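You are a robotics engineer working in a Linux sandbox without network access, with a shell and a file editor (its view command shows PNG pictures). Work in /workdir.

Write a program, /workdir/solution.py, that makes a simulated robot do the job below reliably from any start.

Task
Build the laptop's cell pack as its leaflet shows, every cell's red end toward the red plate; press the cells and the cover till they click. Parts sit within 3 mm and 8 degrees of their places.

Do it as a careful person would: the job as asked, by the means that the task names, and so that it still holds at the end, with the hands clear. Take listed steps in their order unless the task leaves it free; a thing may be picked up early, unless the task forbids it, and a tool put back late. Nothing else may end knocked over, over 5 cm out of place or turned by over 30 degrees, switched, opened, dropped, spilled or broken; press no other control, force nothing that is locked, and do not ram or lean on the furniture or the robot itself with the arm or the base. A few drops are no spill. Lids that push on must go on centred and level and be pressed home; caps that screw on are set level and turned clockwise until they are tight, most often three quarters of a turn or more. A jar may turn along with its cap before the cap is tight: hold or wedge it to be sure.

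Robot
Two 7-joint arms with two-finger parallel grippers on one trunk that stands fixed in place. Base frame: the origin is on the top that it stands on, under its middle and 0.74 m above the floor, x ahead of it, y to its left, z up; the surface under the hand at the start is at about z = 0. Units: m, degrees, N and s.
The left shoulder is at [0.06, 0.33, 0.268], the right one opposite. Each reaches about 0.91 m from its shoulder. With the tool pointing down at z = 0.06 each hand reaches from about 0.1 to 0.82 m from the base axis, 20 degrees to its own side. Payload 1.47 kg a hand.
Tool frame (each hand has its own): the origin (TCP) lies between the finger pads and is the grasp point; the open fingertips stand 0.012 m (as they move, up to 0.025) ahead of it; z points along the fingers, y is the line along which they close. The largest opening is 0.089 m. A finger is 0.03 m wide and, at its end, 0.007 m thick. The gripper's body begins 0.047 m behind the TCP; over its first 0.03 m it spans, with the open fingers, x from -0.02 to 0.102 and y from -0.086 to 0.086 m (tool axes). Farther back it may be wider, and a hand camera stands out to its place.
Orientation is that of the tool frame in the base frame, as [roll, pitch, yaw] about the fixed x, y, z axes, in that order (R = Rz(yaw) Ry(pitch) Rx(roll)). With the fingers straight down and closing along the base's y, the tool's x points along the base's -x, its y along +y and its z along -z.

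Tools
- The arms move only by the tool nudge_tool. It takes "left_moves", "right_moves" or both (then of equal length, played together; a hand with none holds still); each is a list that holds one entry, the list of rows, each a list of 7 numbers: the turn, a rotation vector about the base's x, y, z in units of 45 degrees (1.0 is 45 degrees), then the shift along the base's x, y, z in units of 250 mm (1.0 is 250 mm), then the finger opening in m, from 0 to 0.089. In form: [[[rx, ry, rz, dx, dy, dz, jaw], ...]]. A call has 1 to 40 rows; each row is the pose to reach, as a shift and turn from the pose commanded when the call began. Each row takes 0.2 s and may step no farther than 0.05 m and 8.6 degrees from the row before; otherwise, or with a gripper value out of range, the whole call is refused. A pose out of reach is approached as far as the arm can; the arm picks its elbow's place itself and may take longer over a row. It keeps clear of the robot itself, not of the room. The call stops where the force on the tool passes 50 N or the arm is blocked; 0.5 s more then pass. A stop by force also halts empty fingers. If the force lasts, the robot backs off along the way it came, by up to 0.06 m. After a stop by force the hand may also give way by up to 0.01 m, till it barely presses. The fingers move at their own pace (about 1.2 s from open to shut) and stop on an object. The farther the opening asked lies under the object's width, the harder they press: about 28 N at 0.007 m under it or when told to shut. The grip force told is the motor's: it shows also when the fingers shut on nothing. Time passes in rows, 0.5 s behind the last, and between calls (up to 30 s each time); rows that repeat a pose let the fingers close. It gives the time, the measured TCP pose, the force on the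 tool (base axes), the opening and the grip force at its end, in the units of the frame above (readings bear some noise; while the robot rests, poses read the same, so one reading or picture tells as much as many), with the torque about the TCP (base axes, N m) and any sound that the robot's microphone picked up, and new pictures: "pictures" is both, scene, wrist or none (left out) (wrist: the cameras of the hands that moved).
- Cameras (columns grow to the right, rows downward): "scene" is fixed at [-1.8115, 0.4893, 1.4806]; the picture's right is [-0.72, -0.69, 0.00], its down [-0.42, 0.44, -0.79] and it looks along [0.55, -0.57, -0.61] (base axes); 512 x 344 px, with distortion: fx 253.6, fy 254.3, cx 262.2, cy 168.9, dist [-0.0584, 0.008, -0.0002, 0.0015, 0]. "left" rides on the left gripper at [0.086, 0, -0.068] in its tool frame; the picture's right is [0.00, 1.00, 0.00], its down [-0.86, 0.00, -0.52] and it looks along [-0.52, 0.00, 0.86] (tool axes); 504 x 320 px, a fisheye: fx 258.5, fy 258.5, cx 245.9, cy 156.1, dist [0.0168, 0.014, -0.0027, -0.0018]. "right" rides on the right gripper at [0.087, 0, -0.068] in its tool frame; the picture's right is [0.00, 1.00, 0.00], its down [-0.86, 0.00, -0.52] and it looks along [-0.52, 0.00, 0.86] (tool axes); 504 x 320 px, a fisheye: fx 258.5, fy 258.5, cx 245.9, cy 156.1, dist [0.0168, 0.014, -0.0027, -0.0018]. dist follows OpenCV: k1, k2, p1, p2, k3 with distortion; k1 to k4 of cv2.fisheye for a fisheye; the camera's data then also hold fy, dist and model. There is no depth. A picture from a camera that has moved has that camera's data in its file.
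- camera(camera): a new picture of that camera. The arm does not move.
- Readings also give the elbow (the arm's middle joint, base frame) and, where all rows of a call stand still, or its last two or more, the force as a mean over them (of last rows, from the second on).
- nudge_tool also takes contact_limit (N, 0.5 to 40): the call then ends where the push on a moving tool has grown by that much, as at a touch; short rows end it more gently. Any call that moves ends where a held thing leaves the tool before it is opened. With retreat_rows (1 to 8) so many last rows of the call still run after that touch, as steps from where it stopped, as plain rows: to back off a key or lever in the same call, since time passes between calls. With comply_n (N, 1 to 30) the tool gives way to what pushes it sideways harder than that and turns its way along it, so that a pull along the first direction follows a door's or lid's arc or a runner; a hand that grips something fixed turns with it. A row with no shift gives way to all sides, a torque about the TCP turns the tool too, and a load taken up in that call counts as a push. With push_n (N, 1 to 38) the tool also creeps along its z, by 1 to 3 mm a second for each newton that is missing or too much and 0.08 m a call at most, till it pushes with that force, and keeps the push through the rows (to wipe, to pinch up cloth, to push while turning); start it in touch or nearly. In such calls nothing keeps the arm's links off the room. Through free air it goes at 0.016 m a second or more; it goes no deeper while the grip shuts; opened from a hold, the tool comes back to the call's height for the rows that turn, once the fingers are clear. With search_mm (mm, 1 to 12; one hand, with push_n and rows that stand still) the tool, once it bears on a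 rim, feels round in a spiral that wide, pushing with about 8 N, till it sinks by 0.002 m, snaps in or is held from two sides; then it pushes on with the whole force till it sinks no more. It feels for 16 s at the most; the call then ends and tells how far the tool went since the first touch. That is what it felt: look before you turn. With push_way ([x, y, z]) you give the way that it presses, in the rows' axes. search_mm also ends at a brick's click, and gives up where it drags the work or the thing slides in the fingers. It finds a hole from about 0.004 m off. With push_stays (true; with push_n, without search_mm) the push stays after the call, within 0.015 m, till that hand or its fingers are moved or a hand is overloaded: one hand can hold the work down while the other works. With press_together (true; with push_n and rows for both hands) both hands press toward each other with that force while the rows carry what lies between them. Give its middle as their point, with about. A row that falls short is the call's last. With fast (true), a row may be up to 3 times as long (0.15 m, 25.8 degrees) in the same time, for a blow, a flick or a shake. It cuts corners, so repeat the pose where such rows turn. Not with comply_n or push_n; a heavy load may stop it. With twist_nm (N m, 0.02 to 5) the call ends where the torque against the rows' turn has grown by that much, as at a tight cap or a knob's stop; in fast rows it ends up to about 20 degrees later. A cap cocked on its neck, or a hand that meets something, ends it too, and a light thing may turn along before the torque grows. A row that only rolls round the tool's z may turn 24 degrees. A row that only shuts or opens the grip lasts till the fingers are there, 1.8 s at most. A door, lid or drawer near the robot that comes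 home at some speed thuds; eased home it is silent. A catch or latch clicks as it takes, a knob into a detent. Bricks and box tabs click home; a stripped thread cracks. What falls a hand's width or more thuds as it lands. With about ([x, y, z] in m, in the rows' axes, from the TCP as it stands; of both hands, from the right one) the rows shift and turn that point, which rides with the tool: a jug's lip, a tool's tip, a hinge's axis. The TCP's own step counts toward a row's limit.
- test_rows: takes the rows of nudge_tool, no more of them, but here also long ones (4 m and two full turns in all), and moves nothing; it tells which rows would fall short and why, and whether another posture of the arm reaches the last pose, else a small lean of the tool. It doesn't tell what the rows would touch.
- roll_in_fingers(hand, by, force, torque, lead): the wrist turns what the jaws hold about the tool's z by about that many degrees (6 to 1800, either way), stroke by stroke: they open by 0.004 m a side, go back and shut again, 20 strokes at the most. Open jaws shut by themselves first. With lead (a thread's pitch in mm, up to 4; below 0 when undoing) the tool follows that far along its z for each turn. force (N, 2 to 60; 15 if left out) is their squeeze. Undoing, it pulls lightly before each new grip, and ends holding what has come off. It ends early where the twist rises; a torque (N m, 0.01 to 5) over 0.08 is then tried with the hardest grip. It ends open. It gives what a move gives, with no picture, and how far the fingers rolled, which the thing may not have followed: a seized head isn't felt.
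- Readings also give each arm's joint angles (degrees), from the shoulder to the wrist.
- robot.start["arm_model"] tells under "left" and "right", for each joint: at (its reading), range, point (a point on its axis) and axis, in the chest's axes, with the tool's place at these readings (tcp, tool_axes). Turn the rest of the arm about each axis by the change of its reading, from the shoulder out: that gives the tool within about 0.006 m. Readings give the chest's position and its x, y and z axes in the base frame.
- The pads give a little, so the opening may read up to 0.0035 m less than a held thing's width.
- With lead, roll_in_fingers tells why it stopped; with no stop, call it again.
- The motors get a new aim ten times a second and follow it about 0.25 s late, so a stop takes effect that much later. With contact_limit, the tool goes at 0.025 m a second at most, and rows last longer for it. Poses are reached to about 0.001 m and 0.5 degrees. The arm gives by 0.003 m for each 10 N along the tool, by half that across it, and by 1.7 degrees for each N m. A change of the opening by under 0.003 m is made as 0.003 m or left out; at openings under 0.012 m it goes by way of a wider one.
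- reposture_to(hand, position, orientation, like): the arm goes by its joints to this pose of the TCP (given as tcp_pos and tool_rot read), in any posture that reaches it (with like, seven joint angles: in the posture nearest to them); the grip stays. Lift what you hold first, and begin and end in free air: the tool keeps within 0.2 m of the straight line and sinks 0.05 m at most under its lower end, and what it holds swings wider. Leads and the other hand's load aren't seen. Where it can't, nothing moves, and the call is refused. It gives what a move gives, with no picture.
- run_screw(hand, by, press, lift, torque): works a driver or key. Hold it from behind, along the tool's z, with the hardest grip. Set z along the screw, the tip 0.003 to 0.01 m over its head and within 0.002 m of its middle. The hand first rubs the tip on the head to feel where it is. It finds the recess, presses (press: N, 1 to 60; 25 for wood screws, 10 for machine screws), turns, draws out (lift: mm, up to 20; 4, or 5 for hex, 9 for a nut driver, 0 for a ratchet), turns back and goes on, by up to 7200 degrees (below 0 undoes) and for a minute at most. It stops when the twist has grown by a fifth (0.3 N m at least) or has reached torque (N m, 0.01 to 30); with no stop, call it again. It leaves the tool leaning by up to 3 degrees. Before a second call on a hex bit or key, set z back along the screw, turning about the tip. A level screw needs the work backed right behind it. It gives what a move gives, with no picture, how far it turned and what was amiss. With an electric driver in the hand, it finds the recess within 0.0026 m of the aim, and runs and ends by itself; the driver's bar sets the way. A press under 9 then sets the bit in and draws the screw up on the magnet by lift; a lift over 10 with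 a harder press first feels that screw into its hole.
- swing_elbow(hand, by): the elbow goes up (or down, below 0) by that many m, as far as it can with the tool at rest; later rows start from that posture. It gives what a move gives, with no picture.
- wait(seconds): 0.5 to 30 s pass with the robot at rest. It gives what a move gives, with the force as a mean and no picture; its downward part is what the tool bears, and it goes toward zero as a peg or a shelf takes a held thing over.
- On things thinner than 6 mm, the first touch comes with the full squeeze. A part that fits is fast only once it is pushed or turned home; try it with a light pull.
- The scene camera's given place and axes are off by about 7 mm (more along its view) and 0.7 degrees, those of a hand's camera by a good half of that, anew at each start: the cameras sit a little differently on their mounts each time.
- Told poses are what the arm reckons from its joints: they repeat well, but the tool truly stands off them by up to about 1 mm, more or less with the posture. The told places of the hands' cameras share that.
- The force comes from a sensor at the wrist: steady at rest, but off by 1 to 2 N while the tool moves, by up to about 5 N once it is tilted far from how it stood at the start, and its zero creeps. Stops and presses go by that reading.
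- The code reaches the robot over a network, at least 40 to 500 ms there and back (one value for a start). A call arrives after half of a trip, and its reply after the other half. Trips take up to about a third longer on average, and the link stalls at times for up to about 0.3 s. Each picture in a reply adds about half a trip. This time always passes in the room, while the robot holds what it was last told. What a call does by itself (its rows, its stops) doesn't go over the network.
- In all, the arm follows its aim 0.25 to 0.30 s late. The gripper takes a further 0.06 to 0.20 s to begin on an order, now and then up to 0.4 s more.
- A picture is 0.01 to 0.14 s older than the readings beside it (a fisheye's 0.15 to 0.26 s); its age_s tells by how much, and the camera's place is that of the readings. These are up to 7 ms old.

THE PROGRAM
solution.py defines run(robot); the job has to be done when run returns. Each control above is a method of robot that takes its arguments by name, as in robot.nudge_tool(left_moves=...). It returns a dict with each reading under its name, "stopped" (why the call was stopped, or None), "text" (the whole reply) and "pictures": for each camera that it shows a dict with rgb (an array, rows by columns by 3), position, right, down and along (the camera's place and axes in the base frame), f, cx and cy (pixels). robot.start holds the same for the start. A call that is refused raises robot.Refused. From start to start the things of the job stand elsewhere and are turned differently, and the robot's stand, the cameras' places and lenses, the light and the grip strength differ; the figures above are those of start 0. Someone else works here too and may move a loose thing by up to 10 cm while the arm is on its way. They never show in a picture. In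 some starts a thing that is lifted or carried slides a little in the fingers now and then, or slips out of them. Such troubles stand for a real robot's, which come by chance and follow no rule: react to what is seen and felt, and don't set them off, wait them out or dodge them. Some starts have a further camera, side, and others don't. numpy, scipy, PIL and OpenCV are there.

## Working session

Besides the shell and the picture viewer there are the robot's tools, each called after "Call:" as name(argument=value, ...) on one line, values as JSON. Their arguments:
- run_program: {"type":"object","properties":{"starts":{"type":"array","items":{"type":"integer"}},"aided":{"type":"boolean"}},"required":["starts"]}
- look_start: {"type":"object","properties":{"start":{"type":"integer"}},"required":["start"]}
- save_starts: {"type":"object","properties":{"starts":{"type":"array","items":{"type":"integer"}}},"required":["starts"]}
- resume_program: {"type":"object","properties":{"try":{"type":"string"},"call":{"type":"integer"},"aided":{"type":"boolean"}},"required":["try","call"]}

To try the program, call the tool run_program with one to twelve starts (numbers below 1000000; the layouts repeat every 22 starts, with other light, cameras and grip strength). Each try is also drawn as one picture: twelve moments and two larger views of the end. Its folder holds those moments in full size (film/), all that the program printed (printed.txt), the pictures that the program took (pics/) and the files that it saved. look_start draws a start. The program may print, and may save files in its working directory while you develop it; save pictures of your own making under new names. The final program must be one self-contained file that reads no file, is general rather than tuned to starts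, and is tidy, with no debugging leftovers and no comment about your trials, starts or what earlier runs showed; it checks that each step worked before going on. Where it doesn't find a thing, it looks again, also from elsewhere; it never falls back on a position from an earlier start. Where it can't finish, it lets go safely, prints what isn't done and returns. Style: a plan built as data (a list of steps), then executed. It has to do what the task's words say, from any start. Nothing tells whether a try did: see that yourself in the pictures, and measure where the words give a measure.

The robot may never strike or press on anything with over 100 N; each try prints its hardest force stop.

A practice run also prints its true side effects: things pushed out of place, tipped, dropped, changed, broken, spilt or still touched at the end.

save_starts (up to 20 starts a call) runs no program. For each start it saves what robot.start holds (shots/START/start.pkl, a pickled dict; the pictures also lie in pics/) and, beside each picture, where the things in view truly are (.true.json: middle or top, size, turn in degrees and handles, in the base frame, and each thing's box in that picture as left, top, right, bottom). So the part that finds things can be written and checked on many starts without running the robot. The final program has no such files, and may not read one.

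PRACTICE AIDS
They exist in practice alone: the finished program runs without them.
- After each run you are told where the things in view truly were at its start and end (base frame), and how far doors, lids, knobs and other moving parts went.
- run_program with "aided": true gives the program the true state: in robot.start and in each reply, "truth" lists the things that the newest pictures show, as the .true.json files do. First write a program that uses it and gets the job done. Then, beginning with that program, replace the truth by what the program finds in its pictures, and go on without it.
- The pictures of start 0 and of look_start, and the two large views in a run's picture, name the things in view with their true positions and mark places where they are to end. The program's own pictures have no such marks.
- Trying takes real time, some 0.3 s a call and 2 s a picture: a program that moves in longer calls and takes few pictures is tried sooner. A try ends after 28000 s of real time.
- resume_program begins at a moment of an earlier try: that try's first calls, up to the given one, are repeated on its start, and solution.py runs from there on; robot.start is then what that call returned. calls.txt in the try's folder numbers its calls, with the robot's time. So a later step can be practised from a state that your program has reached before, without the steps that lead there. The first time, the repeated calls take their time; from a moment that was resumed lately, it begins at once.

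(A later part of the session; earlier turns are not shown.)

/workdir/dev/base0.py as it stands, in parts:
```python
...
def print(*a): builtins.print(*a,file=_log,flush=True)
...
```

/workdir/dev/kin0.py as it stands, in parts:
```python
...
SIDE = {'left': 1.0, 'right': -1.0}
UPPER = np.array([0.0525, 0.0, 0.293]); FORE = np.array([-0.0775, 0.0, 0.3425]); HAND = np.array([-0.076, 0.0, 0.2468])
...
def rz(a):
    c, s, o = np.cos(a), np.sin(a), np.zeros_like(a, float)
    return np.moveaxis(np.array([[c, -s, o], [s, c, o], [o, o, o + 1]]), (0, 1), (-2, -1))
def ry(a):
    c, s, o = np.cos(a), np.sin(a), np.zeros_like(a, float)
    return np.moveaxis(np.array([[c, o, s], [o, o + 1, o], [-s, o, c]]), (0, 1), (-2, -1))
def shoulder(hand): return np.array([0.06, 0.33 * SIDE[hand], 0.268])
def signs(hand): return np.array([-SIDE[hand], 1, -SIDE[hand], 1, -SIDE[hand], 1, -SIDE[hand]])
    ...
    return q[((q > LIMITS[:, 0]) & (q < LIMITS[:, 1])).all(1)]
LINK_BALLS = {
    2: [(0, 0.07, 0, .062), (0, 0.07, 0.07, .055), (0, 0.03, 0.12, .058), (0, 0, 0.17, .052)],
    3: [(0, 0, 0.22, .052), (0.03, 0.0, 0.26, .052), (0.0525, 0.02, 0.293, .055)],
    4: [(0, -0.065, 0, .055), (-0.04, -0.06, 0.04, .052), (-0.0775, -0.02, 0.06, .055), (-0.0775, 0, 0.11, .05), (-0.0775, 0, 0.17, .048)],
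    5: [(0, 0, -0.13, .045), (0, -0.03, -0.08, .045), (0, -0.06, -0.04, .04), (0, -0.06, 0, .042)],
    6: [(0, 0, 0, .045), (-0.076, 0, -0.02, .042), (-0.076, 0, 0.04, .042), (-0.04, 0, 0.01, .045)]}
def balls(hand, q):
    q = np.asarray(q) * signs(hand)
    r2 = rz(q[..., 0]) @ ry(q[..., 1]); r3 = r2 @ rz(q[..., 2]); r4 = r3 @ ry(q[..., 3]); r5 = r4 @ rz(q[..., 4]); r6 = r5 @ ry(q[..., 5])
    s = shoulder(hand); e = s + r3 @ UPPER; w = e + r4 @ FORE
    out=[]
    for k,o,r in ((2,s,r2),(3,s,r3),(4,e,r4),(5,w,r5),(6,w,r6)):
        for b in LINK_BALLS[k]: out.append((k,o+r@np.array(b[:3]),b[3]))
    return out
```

```bash
cd /workdir && cat > tools/lay.py <<'E'
import json,glob,pickle,numpy as np
import cv2
# top-view drawing of all layouts
ims=[]
for s in range(22):
    st=pickle.load(open(f'shots/{s}/start.pkl','rb'))
    T={}
    for f in glob.glob(f'shots/{s}/**/*.true.json',recursive=True):
        d=json.load(open(f))
        d=d['things'] if isinstance(d,dict) else d
        for t in d:
            key=(t['name'],tuple(t.get('middle',t.get('top',[0]))))
            T[key]=t
    if s==0: print(list(T.values())[:3])
    pickle.dump(list(T.values()),open(f'tmp/truth{s}.pkl','wb'))
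E
python3 tools/lay.py; cat tools/g1.py; cat tools/c1.py tools/c3.py; ls shots/0 shots/0/pics
```

```text
[{'name': 'lower battery shell', 'centre': [0.269, 0.011, 0.006], 'size': [0.218, 0.058, 0.012], 'yaw': -93.0, 'tilt': 0, 'foot_top_z': [0.0, 0.012], 'box': [67, 3, 201, 64]}, {'name': 'black contact plate', 'centre': [0.363, 0.212, 0.014], 'size': [0.003, 0.047, 0.018], 'yaw': -90.0, 'tilt': 0, 'foot_top_z': [0.005, 0.023], 'box': [257, 70, 261, 101]}, {'name': 'white contact plate', 'centre': [0.363, 0.172, 0.014], 'size': [0.003, 0.047, 0.018], 'yaw': -90.0, 'tilt': 0, 'foot_top_z': [0.005, 0.023], 'box': [231, 70, 235, 101]}]
import sys; sys.path.insert(0,'dev')
from cam0 import *; from kin0 import *
S=pickle.load(open('runs/008_start18/shots.pkl','rb')); ims=[]
col={2:(255,0,0),3:(0,200,0),4:(0,0,255),5:(255,0,255),6:(255,128,0)}
def pin(pic,pose,P):
    X=(P-pose[0])@pose[1]
    return cv2.projectPoints(X[None],np.zeros(3),np.zeros(3),np.array([[pic['f'],0,pic['cx']],[0,pic['fy'],pic['cy']],[0,0,1.]]),np.array(pic['dist']))[0].ravel(),X[2]
for s,cam,box in ((4,'side',(260,150,560,420)),(17,'side',(250,170,550,440)),(9,'side',(20,110,270,335)),(19,'side',(260,170,620,494))):
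    st=pickle.load(open(f'shots/{s}/start.pkl','rb')); pic=st['pictures'][cam]; k=900/(box[2]-box[0])
    im=cv2.resize(pic['rgb'][box[1]:box[3],box[0]:box[2]],(900,810),interpolation=cv2.INTER_CUBIC)
    for h in SIDE:
        for l,p,r in balls(h,np.radians(st[h+'_joint angles'])):
            u,z=pin(pic,told(pic),p); cv2.circle(im,tuple(int(v) for v in (u-box[:2]+.5)*k),int(r/z*pic['f']*k),col[l],1)
    ims.append(im)
save('tmp/m.png',np.vstack([np.hstack(ims[:2]),np.hstack(ims[2:])]),1)
for l,p,r in balls('left',np.radians([54.6, -31.4, -21.0, 130.3, -11.0, 79.6, -141.6])): print(l,p,round(p[1]+r,3))
import sys; sys.path.insert(0,'dev')
from cam0 import *
from scipy.optimize import least_squares
res=0.00025
def tmpl():
    n=4; r=res/n; xs=(np.arange(-22*n,23*n)-(n-1)/2+0)*r; X,Y=np.meshgrid(xs,xs)
    T=(((abs(X)<.001)&(abs(Y)<.0042))|((abs(Y)<.001)&(abs(X)<.0042))).astype(np.float32)
    T=cv2.resize(T,(45,45),interpolation=cv2.INTER_AREA)
    return cv2.GaussianBlur(T,(0,0),1.5)[3:-3,3:-3]
T=tmpl()
def peak(M):
    y,x=np.unravel_index(M.argmax(),M.shape)
    if 0<y<M.shape[0]-1 and 0<x<M.shape[1]-1:
        dx=.5*(M[y,x-1]-M[y,x+1])/(M[y,x-1]-2*M[y,x]+M[y,x+1]); dy=.5*(M[y-1,x]-M[y+1,x])/(M[y-1,x]-2*M[y,x]+M[y+1,x])
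        return x+dx,y+dy,M[y,x]
    return x,y,0
PL=np.array([[0.068*i+0.018,-0.001+0.011*j,0.002] for i in(-1,0,1) for j in(-1,1)])
def tcp(s): return np.array(s['tcp']),Rot.from_euler('xyz',s['rot'],degrees=True).as_matrix()
data={}
for st in (11,17,19):
  A=pickle.load(open(f'runs/006_start{st}/shots.pkl','rb'))
  t=[t for t in A[0]['truth'] if 'lower' in t['name']][0]
  for h in ('left','right'):
    obs=[]
    for s in A:
        if s['tag']!='shell' or s['hand']!=h: continue
        pose=told(s['pic']); c=np.array(t['centre'])*[1,1,0]; ids=[];uv=[]
        for k,p in enumerate(PL):
            P=Rz(t['yaw'])@p+c
            o=ortho(s['pic'],pose,P,t['yaw'],0.002,0.030,0.030,res)[...,1].astype(np.float32)
            x,y,v=peak(cv2.matchTemplate(o,T,cv2.TM_CCOEFF_NORMED))
            Q=P+Rz(t['yaw'])@[(x+19-60)*res,-(y+19-60)*res,0]; u=proj(s['pic'],pose,Q)
            if v>.7 and 10<u[0]<494 and 10<u[1]<310: ids.append(k);uv.append(u)
        obs.append((s,np.array(ids),np.array(uv)))
    data[st,h]=(t,obs)
pickle.dump(data,open('tmp/cal.pkl','wb'))
C0=np.array([0.0865,0,-0.0685]); a=np.arcsin(0.517); R0=np.array([[0,1,0],[-np.cos(a),0,-np.sin(a)],[-np.sin(a),0,np.cos(a)]]).T
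for mode in ('tcp','cam'):
  for key,(t,obs) in data.items():
    def f(x):
        r=[]
        for s,ids,uv in obs:
            if not len(ids): continue
            if mode=='tcp':
                p,R=tcp(s); pose=(p+R@(C0+x[:3]*1e-3),R@R0@Rot.from_rotvec(x[3:6],degrees=True).as_matrix())
            else:
                p,R=told(s['pic']); pose=(p+R@R0.T@(x[:3]*1e-3),R@Rot.from_rotvec(x[3:6],degrees=True).as_matrix())
            P=PL[ids]@Rz(t['yaw']+x[8]).T+[t['centre'][0]+x[6]*1e-3,t['centre'][1]+x[7]*1e-3,0]
            r.append((proj(s['pic'],pose,P)-uv).ravel())
        return np.concatenate(r)
    o=least_squares(f,np.zeros(9),loss='soft_l1'); print(mode,key,len(o.fun)//2,o.x.round(2),'rms',np.sqrt(np.mean(o.fun**2)).round(2))
import sys; sys.path.insert(0,'dev')
from cam0 import *
from scipy.optimize import least_squares
data=pickle.load(open('tmp/cal.pkl','rb'))
def tcp(s): return np.array(s['tcp']),Rot.from_euler('xyz',s['rot'],degrees=True).as_matrix()
C0=np.array([0.0865,0,-0.0685]); a=np.arcsin(0.517); R0=np.array([[0,1,0],[-np.cos(a),0,-np.sin(a)],[-np.sin(a),0,np.cos(a)]]).T
PL=np.array([[0.069*i+0.018,-0.001+0.0111*j,0.002] for i in(-1,0,1) for j in(-1,1)])
views=[];HE={}
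for key,(t,obs) in data.items():
    def pose_of(s,x,d=np.zeros(6)):
        p,R=tcp(s); p=p+R@(C0+x[:3]*1e-3); R=R@R0@Rot.from_rotvec(x[3:6],degrees=True).as_matrix()
        Q=Rz(t['yaw']+x[8]); c=[t['centre'][0]+x[6]*1e-3,t['centre'][1]+x[7]*1e-3,0]
        return Q.T@(p-c)+d[:3]*1e-3,Q.T@R@Rot.from_rotvec(d[3:],degrees=True).as_matrix()
    f=lambda x:np.concatenate([(proj(s['pic'],pose_of(s,x),PL[ids])-uv).ravel() for s,ids,uv in obs if len(ids)])
    x=least_squares(f,np.zeros(9),loss='soft_l1').x; print(key,x.round(2)); HE[key]=x
    for s,ids,uv in obs:
        d=least_squares(lambda d:np.r_[(proj(s['pic'],pose_of(s,x,d),PL[ids])-uv).ravel()/.12,d[:3]/.2,d[3:]/.07],np.zeros(6)).x
        views.append((key,s['pic'],pose_of(s,x,d)))
pickle.dump((views,HE),open('tmp/views.pkl','wb'))
shots/0:
pics
start.pkl

shots/0/pics:
000_left.json
000_left.png
000_left.true.json
000_right.json
000_right.png
000_right.true.json
000_scene.json
000_scene.png
000_scene.true.json
```

View /workdir/start0/pics/000_left.png

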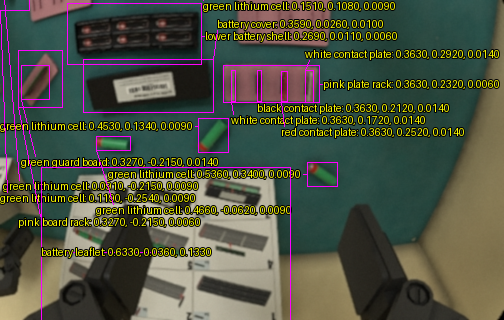

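View /workdir/start0/pics/000_scene.png

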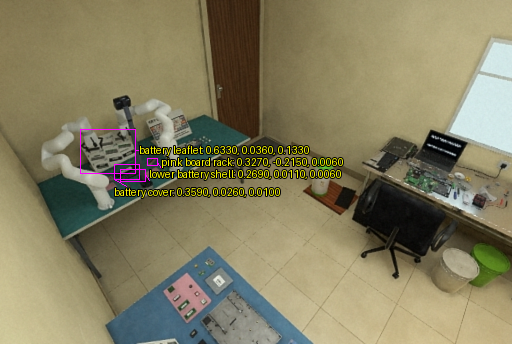

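```bash
cd /workdir && cat > tools/lay.py <<'E'
import json,glob,pickle,numpy as np
import cv2
ims=[]
for s in range(24):
    st=pickle.load(open(f'shots/{s}/start.pkl','rb'))
    T={}
    for f in glob.glob(f'shots/{s}/**/*.true.json',recursive=True):
        d=json.load(open(f))
        d=d['things'] if isinstance(d,dict) else d
        for t in d:
            if 'centre' not in t: continue
            T[(t['name'],tuple(t['centre']))]=t
    pickle.dump(list(T.values()),open(f'tmp/truth{s}.pkl','wb'))
    im=np.full((260,440,3),255,np.uint8); k=300
    f=lambda p:(int(220+40-p[1]*k),int(235-p[0]*k))
    for y in(.33,-.33): cv2.circle(im,f((.06,y)),int(.063*k),(128,128,128),-1)
    cv2.circle(im,f((0,0)),int(.05*k),(0,0,0),-1)
    for t in T.values():
        n=t['name']; a=np.radians(t['yaw']); R=np.array([[np.cos(a),-np.sin(a)],[np.sin(a),np.cos(a)]]); c=np.array(t['centre'][:2])
        P=np.array([[1,1],[1,-1],[-1,-1],[-1,1]])*np.array(t['size'][:2])/2@R.T+c
        col=(0,160,0) if 'cell' in n and 'rest' not in n else (200,120,255) if 'pink' in n else (0,0,0) if 'shell' in n else (255,0,0) if 'cover' in n else (150,150,150)
        cv2.polylines(im,[np.array([f(p) for p in P])],True,col,1)
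        if ('cell' in n and 'rest' not in n) or 'shell' in n or 'cover' in n: cv2.circle(im,f(c+R[:,0]*t['size'][0]/2),3,(0,0,255),-1)
    for h in('left','right'): cv2.drawMarker(im,f(st[h+'_tcp_pos']),(0,128,255),cv2.MARKER_CROSS,8)
    cv2.putText(im,str(s),(5,20),0,.6,(0,0,0),2); cv2.rectangle(im,(0,0),(439,259),(0,0,0))
    ims.append(im)
cv2.imwrite('tmp/m.png',np.vstack([np.hstack(ims[i:i+4]) for i in range(0,24,4)]))
E
python3 tools/lay.py
```

```text
(no output)
```

View /workdir/tmp/m.png

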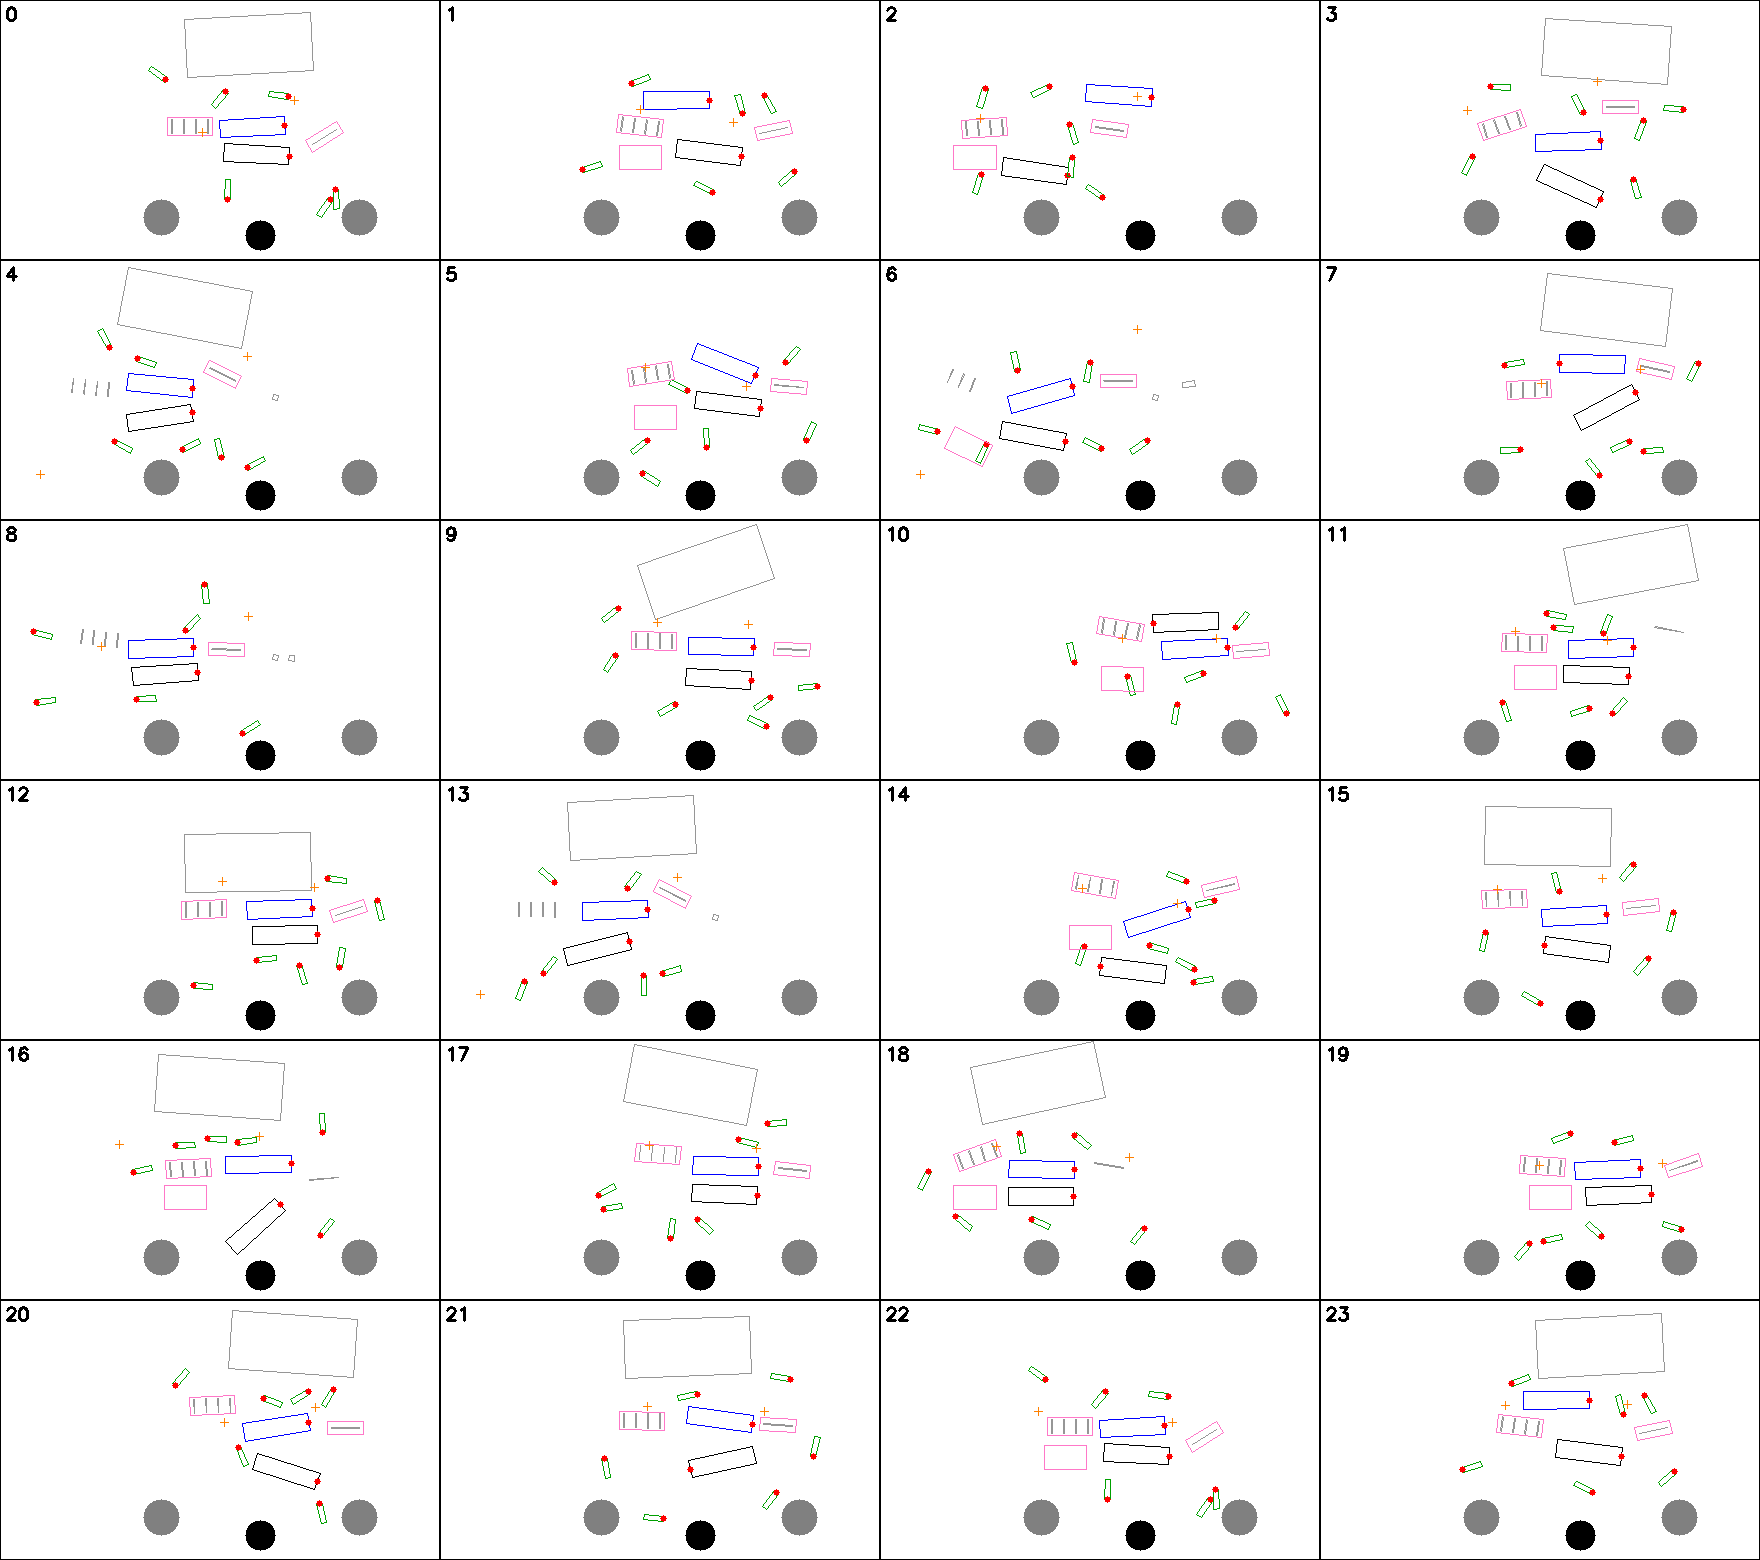

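```bash
cd /workdir && ls runs/004_start0/pics runs/007_start19/pics | grep png | tr '\n' ' '; cat tools/mont.py; python3 tools/mont.py -g 0.7 tmp/m.png 2 1.8 $(ls runs/007_start19/pics/*.png | head -6)
```

```text
000_left.png 000_right.png 000_scene.png 003_left.png 006_left.png 008_left.png 010_left.png 013_left.png 015_left.png 017_left.png 020_left.png 022_left.png 024_left.png 027_left.png 029_left.png 031_left.png 034_left.png 036_left.png 040_left.png 043_left.png 046_left.png 048_left.png 053_right.png 000_left.png 000_right.png 000_scene.png 000_side.png 057_right.png 063_right.png 070_right.png 076_right.png 082_right.png 088_right.png 094_right.png import sys,cv2,numpy as np
def mont(files,cols,scale,out,rot=False,gam=1):
    ims=[]
    for f in files:
        im=cv2.imread(f)
        if rot: im=cv2.rotate(im,cv2.ROTATE_180)
        im=(255*(im/255.)**gam).astype(np.uint8)
        im=cv2.resize(im,None,fx=scale,fy=scale,interpolation=cv2.INTER_CUBIC if scale>=1 else cv2.INTER_AREA)
        cv2.putText(im,f[-32:],(3,12),cv2.FONT_HERSHEY_SIMPLEX,.4,(0,255,255),1)
        ims.append(im)
    h=max(i.shape[0] for i in ims);w=max(i.shape[1] for i in ims)
    rows=(len(ims)+cols-1)//cols
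    M=np.zeros((rows*h,cols*w,3),np.uint8)
    for k,i in enumerate(ims): M[k//cols*h:k//cols*h+i.shape[0],k%cols*w:k%cols*w+i.shape[1]]=i
    cv2.imwrite(out,M)
if __name__=='__main__':
    a=sys.argv[1:]
    rot='-r' in a
    if rot:a.remove('-r')
    g='-g' in a
    if g:a.remove('-g')
    mont(a[3:],int(a[1]),float(a[2]),a[0],rot,0.55 if g else 1)Traceback (most recent call last):
  File "/workdir/tools/mont.py", line 22, in <module>
    mont(a[3:],int(a[1]),float(a[2]),a[0],rot,0.55 if g else 1)
               ~~~^^^^^^
ValueError: invalid literal for int() with base 10: 'tmp/m.png'
```

View /workdir/tmp/m.png

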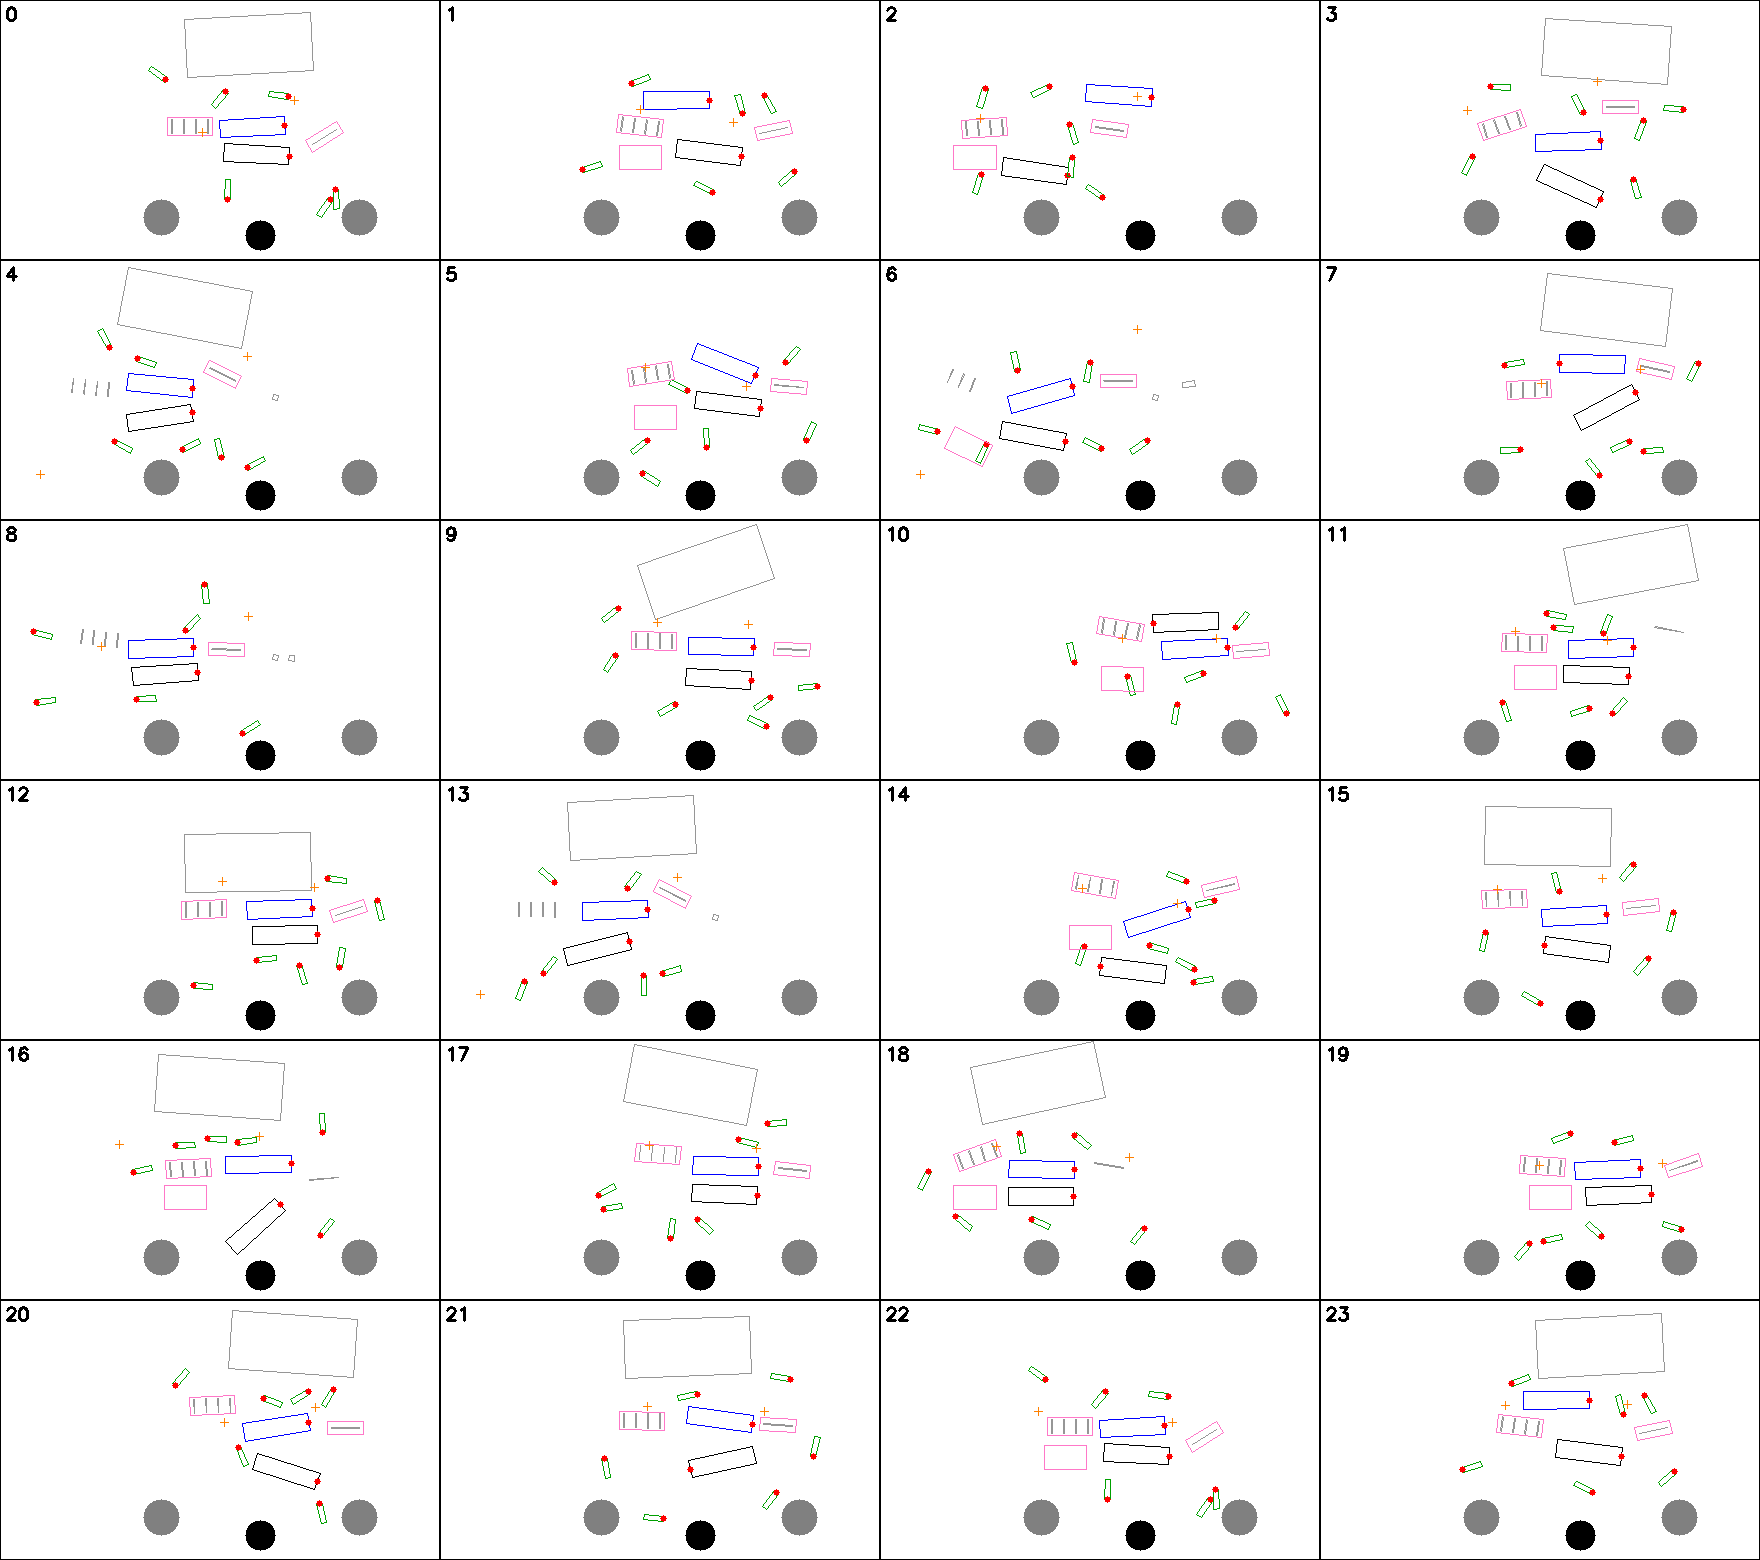

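```bash
cd /workdir && python3 tools/mont.py -g -r tmp/m.png 2 1.7 runs/007_start19/pics/0{57,63,70,76,82,88}_right.png
```

```text
(no output)
```

View /workdir/tmp/m.png

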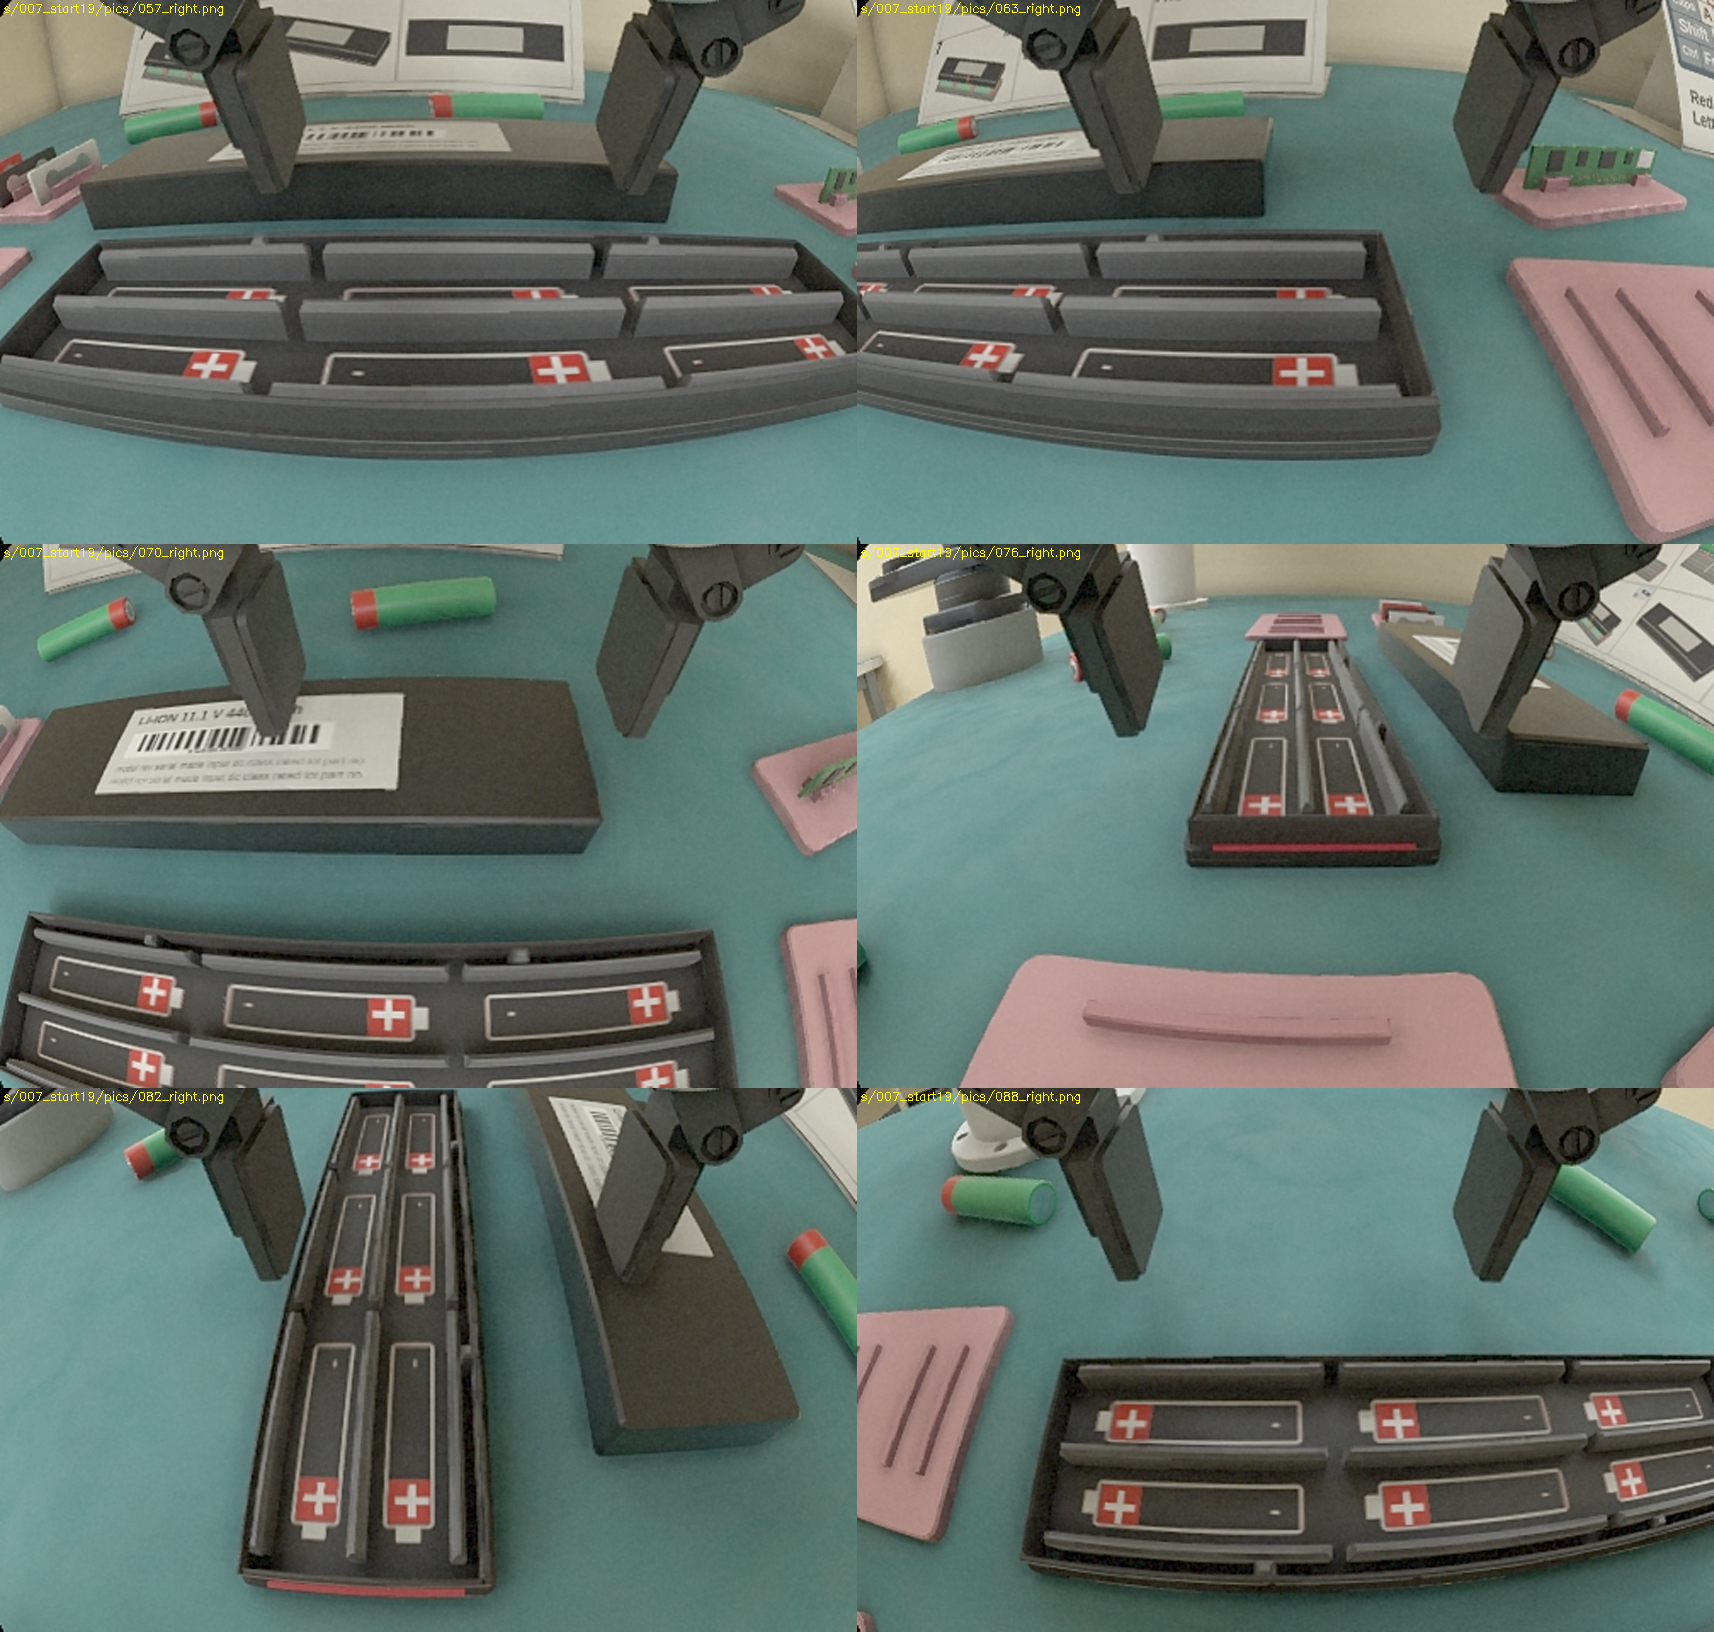

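```bash
cd /workdir && python3 - <<'E'
import re
s=open('dev/kin0.py').read()
i=s.index('LINK_BALLS')
s=s[:i]+'''LINK_BALLS = {
    2: [(0, 0.075, 0, .06), (0, 0.075, 0.06, .055), (0, 0.035, 0.12, .058), (0, 0, 0.17, .05)],
    3: [(0, 0, 0.22, .05), (0.03, -0.005, 0.26, .052), (0.0525, 0.0, 0.293, .052)],
    4: [(0, -0.075, 0, .058), (-0.04, -0.07, 0.05, .055), (-0.07, -0.035, 0.10, .055), (-0.0775, 0, 0.15, .046), (-0.0775, 0, 0.2, .044)],
    5: [(0, -0.02, -0.095, .048), (0, -0.05, -0.05, .04), (0, -0.055, 0, .044)],
    6: [(0, 0, 0, .05), (-0.076, 0, -0.02, .046), (-0.076, 0, 0.04, .044), (-0.04, 0, 0.0, .048)]}
def balls(hand, q):
    q = np.asarray(q) * signs(hand)
    r2 = rz(q[..., 0]) @ ry(q[..., 1]); r3 = r2 @ rz(q[..., 2]); r4 = r3 @ ry(q[..., 3]); r5 = r4 @ rz(q[..., 4]); r6 = r5 @ ry(q[..., 5])
    s = shoulder(hand); e = s + r3 @ UPPER; w = e + r4 @ FORE
    out=[]
    for k,o,r in ((2,s,r2),(3,s,r3),(4,e,r4),(5,w,r5),(6,w,r6)):
        for b in LINK_BALLS[k]: out.append((k,o+r@(np.array(b[:3])*[1,-SIDE[hand],1]),b[3]))
    return out
'''
open('dev/kin0.py','w').write(s)
E
python3 tools/g1.py; cat tools/g0.py
```

```text
2 [-0.001  0.287  0.268] 0.347
2 [-0.019  0.312  0.319] 0.367
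2 [-0.005  0.361  0.37 ] 0.419
2 [0.009 0.402 0.413] 0.452
3 [-0.006  0.423  0.456] 0.473
3 [0.007 0.431 0.504] 0.483
3 [0.011 0.431 0.544] 0.483
4 [0.055 0.49  0.53 ] 0.548
4 [0.101 0.457 0.56 ] 0.512
4 [0.127 0.4   0.587] 0.455
4 [0.147 0.342 0.591] 0.388
4 [0.185 0.312 0.582] 0.356
5 [0.234 0.298 0.574] 0.346
5 [0.287 0.294 0.566] 0.334
5 [0.329 0.268 0.556] 0.312
6 [0.295 0.225 0.556] 0.275
6 [0.354 0.177 0.576] 0.223
6 [0.354 0.177 0.516] 0.221
6 [0.326 0.2   0.556] 0.248
import sys; sys.path.insert(0,'dev')
from cam0 import *; from kin0 import *
S=pickle.load(open(sys.argv[1]+'/shots.pkl','rb')); ims=[]
for k,s in enumerate(S[:4]):
    o=s['other']; p=np.array(o['tcp_pos']); R=Rot.from_euler('xyz',o['tool_rot'],degrees=True).as_matrix()
    a,z=np.meshgrid(np.arange(-.14,.14,.0006),np.arange(-.3,.04,.0006))
    v=R.T@(s['pic']['position']-p); ax=0 if abs(v[1])>abs(v[0]) else 1
    P=np.zeros(a.shape+(3,)); P[...,ax]=a; P[...,2]=z
    im=sample(s['pic']['rgb'],proj(s['pic'],told(s['pic']),P@R.T+p)); print(v,ax)
    for g in np.arange(-.1,.11,.05): im[::4,int((g+.14)/.0006)]=(255,0,0)
    for g in np.arange(-.25,.01,.05): im[int((g+.3)/.0006),::4]=(255,0,0)
    ims.append(im)
save('tmp/m.png',np.hstack(ims),.7)
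```

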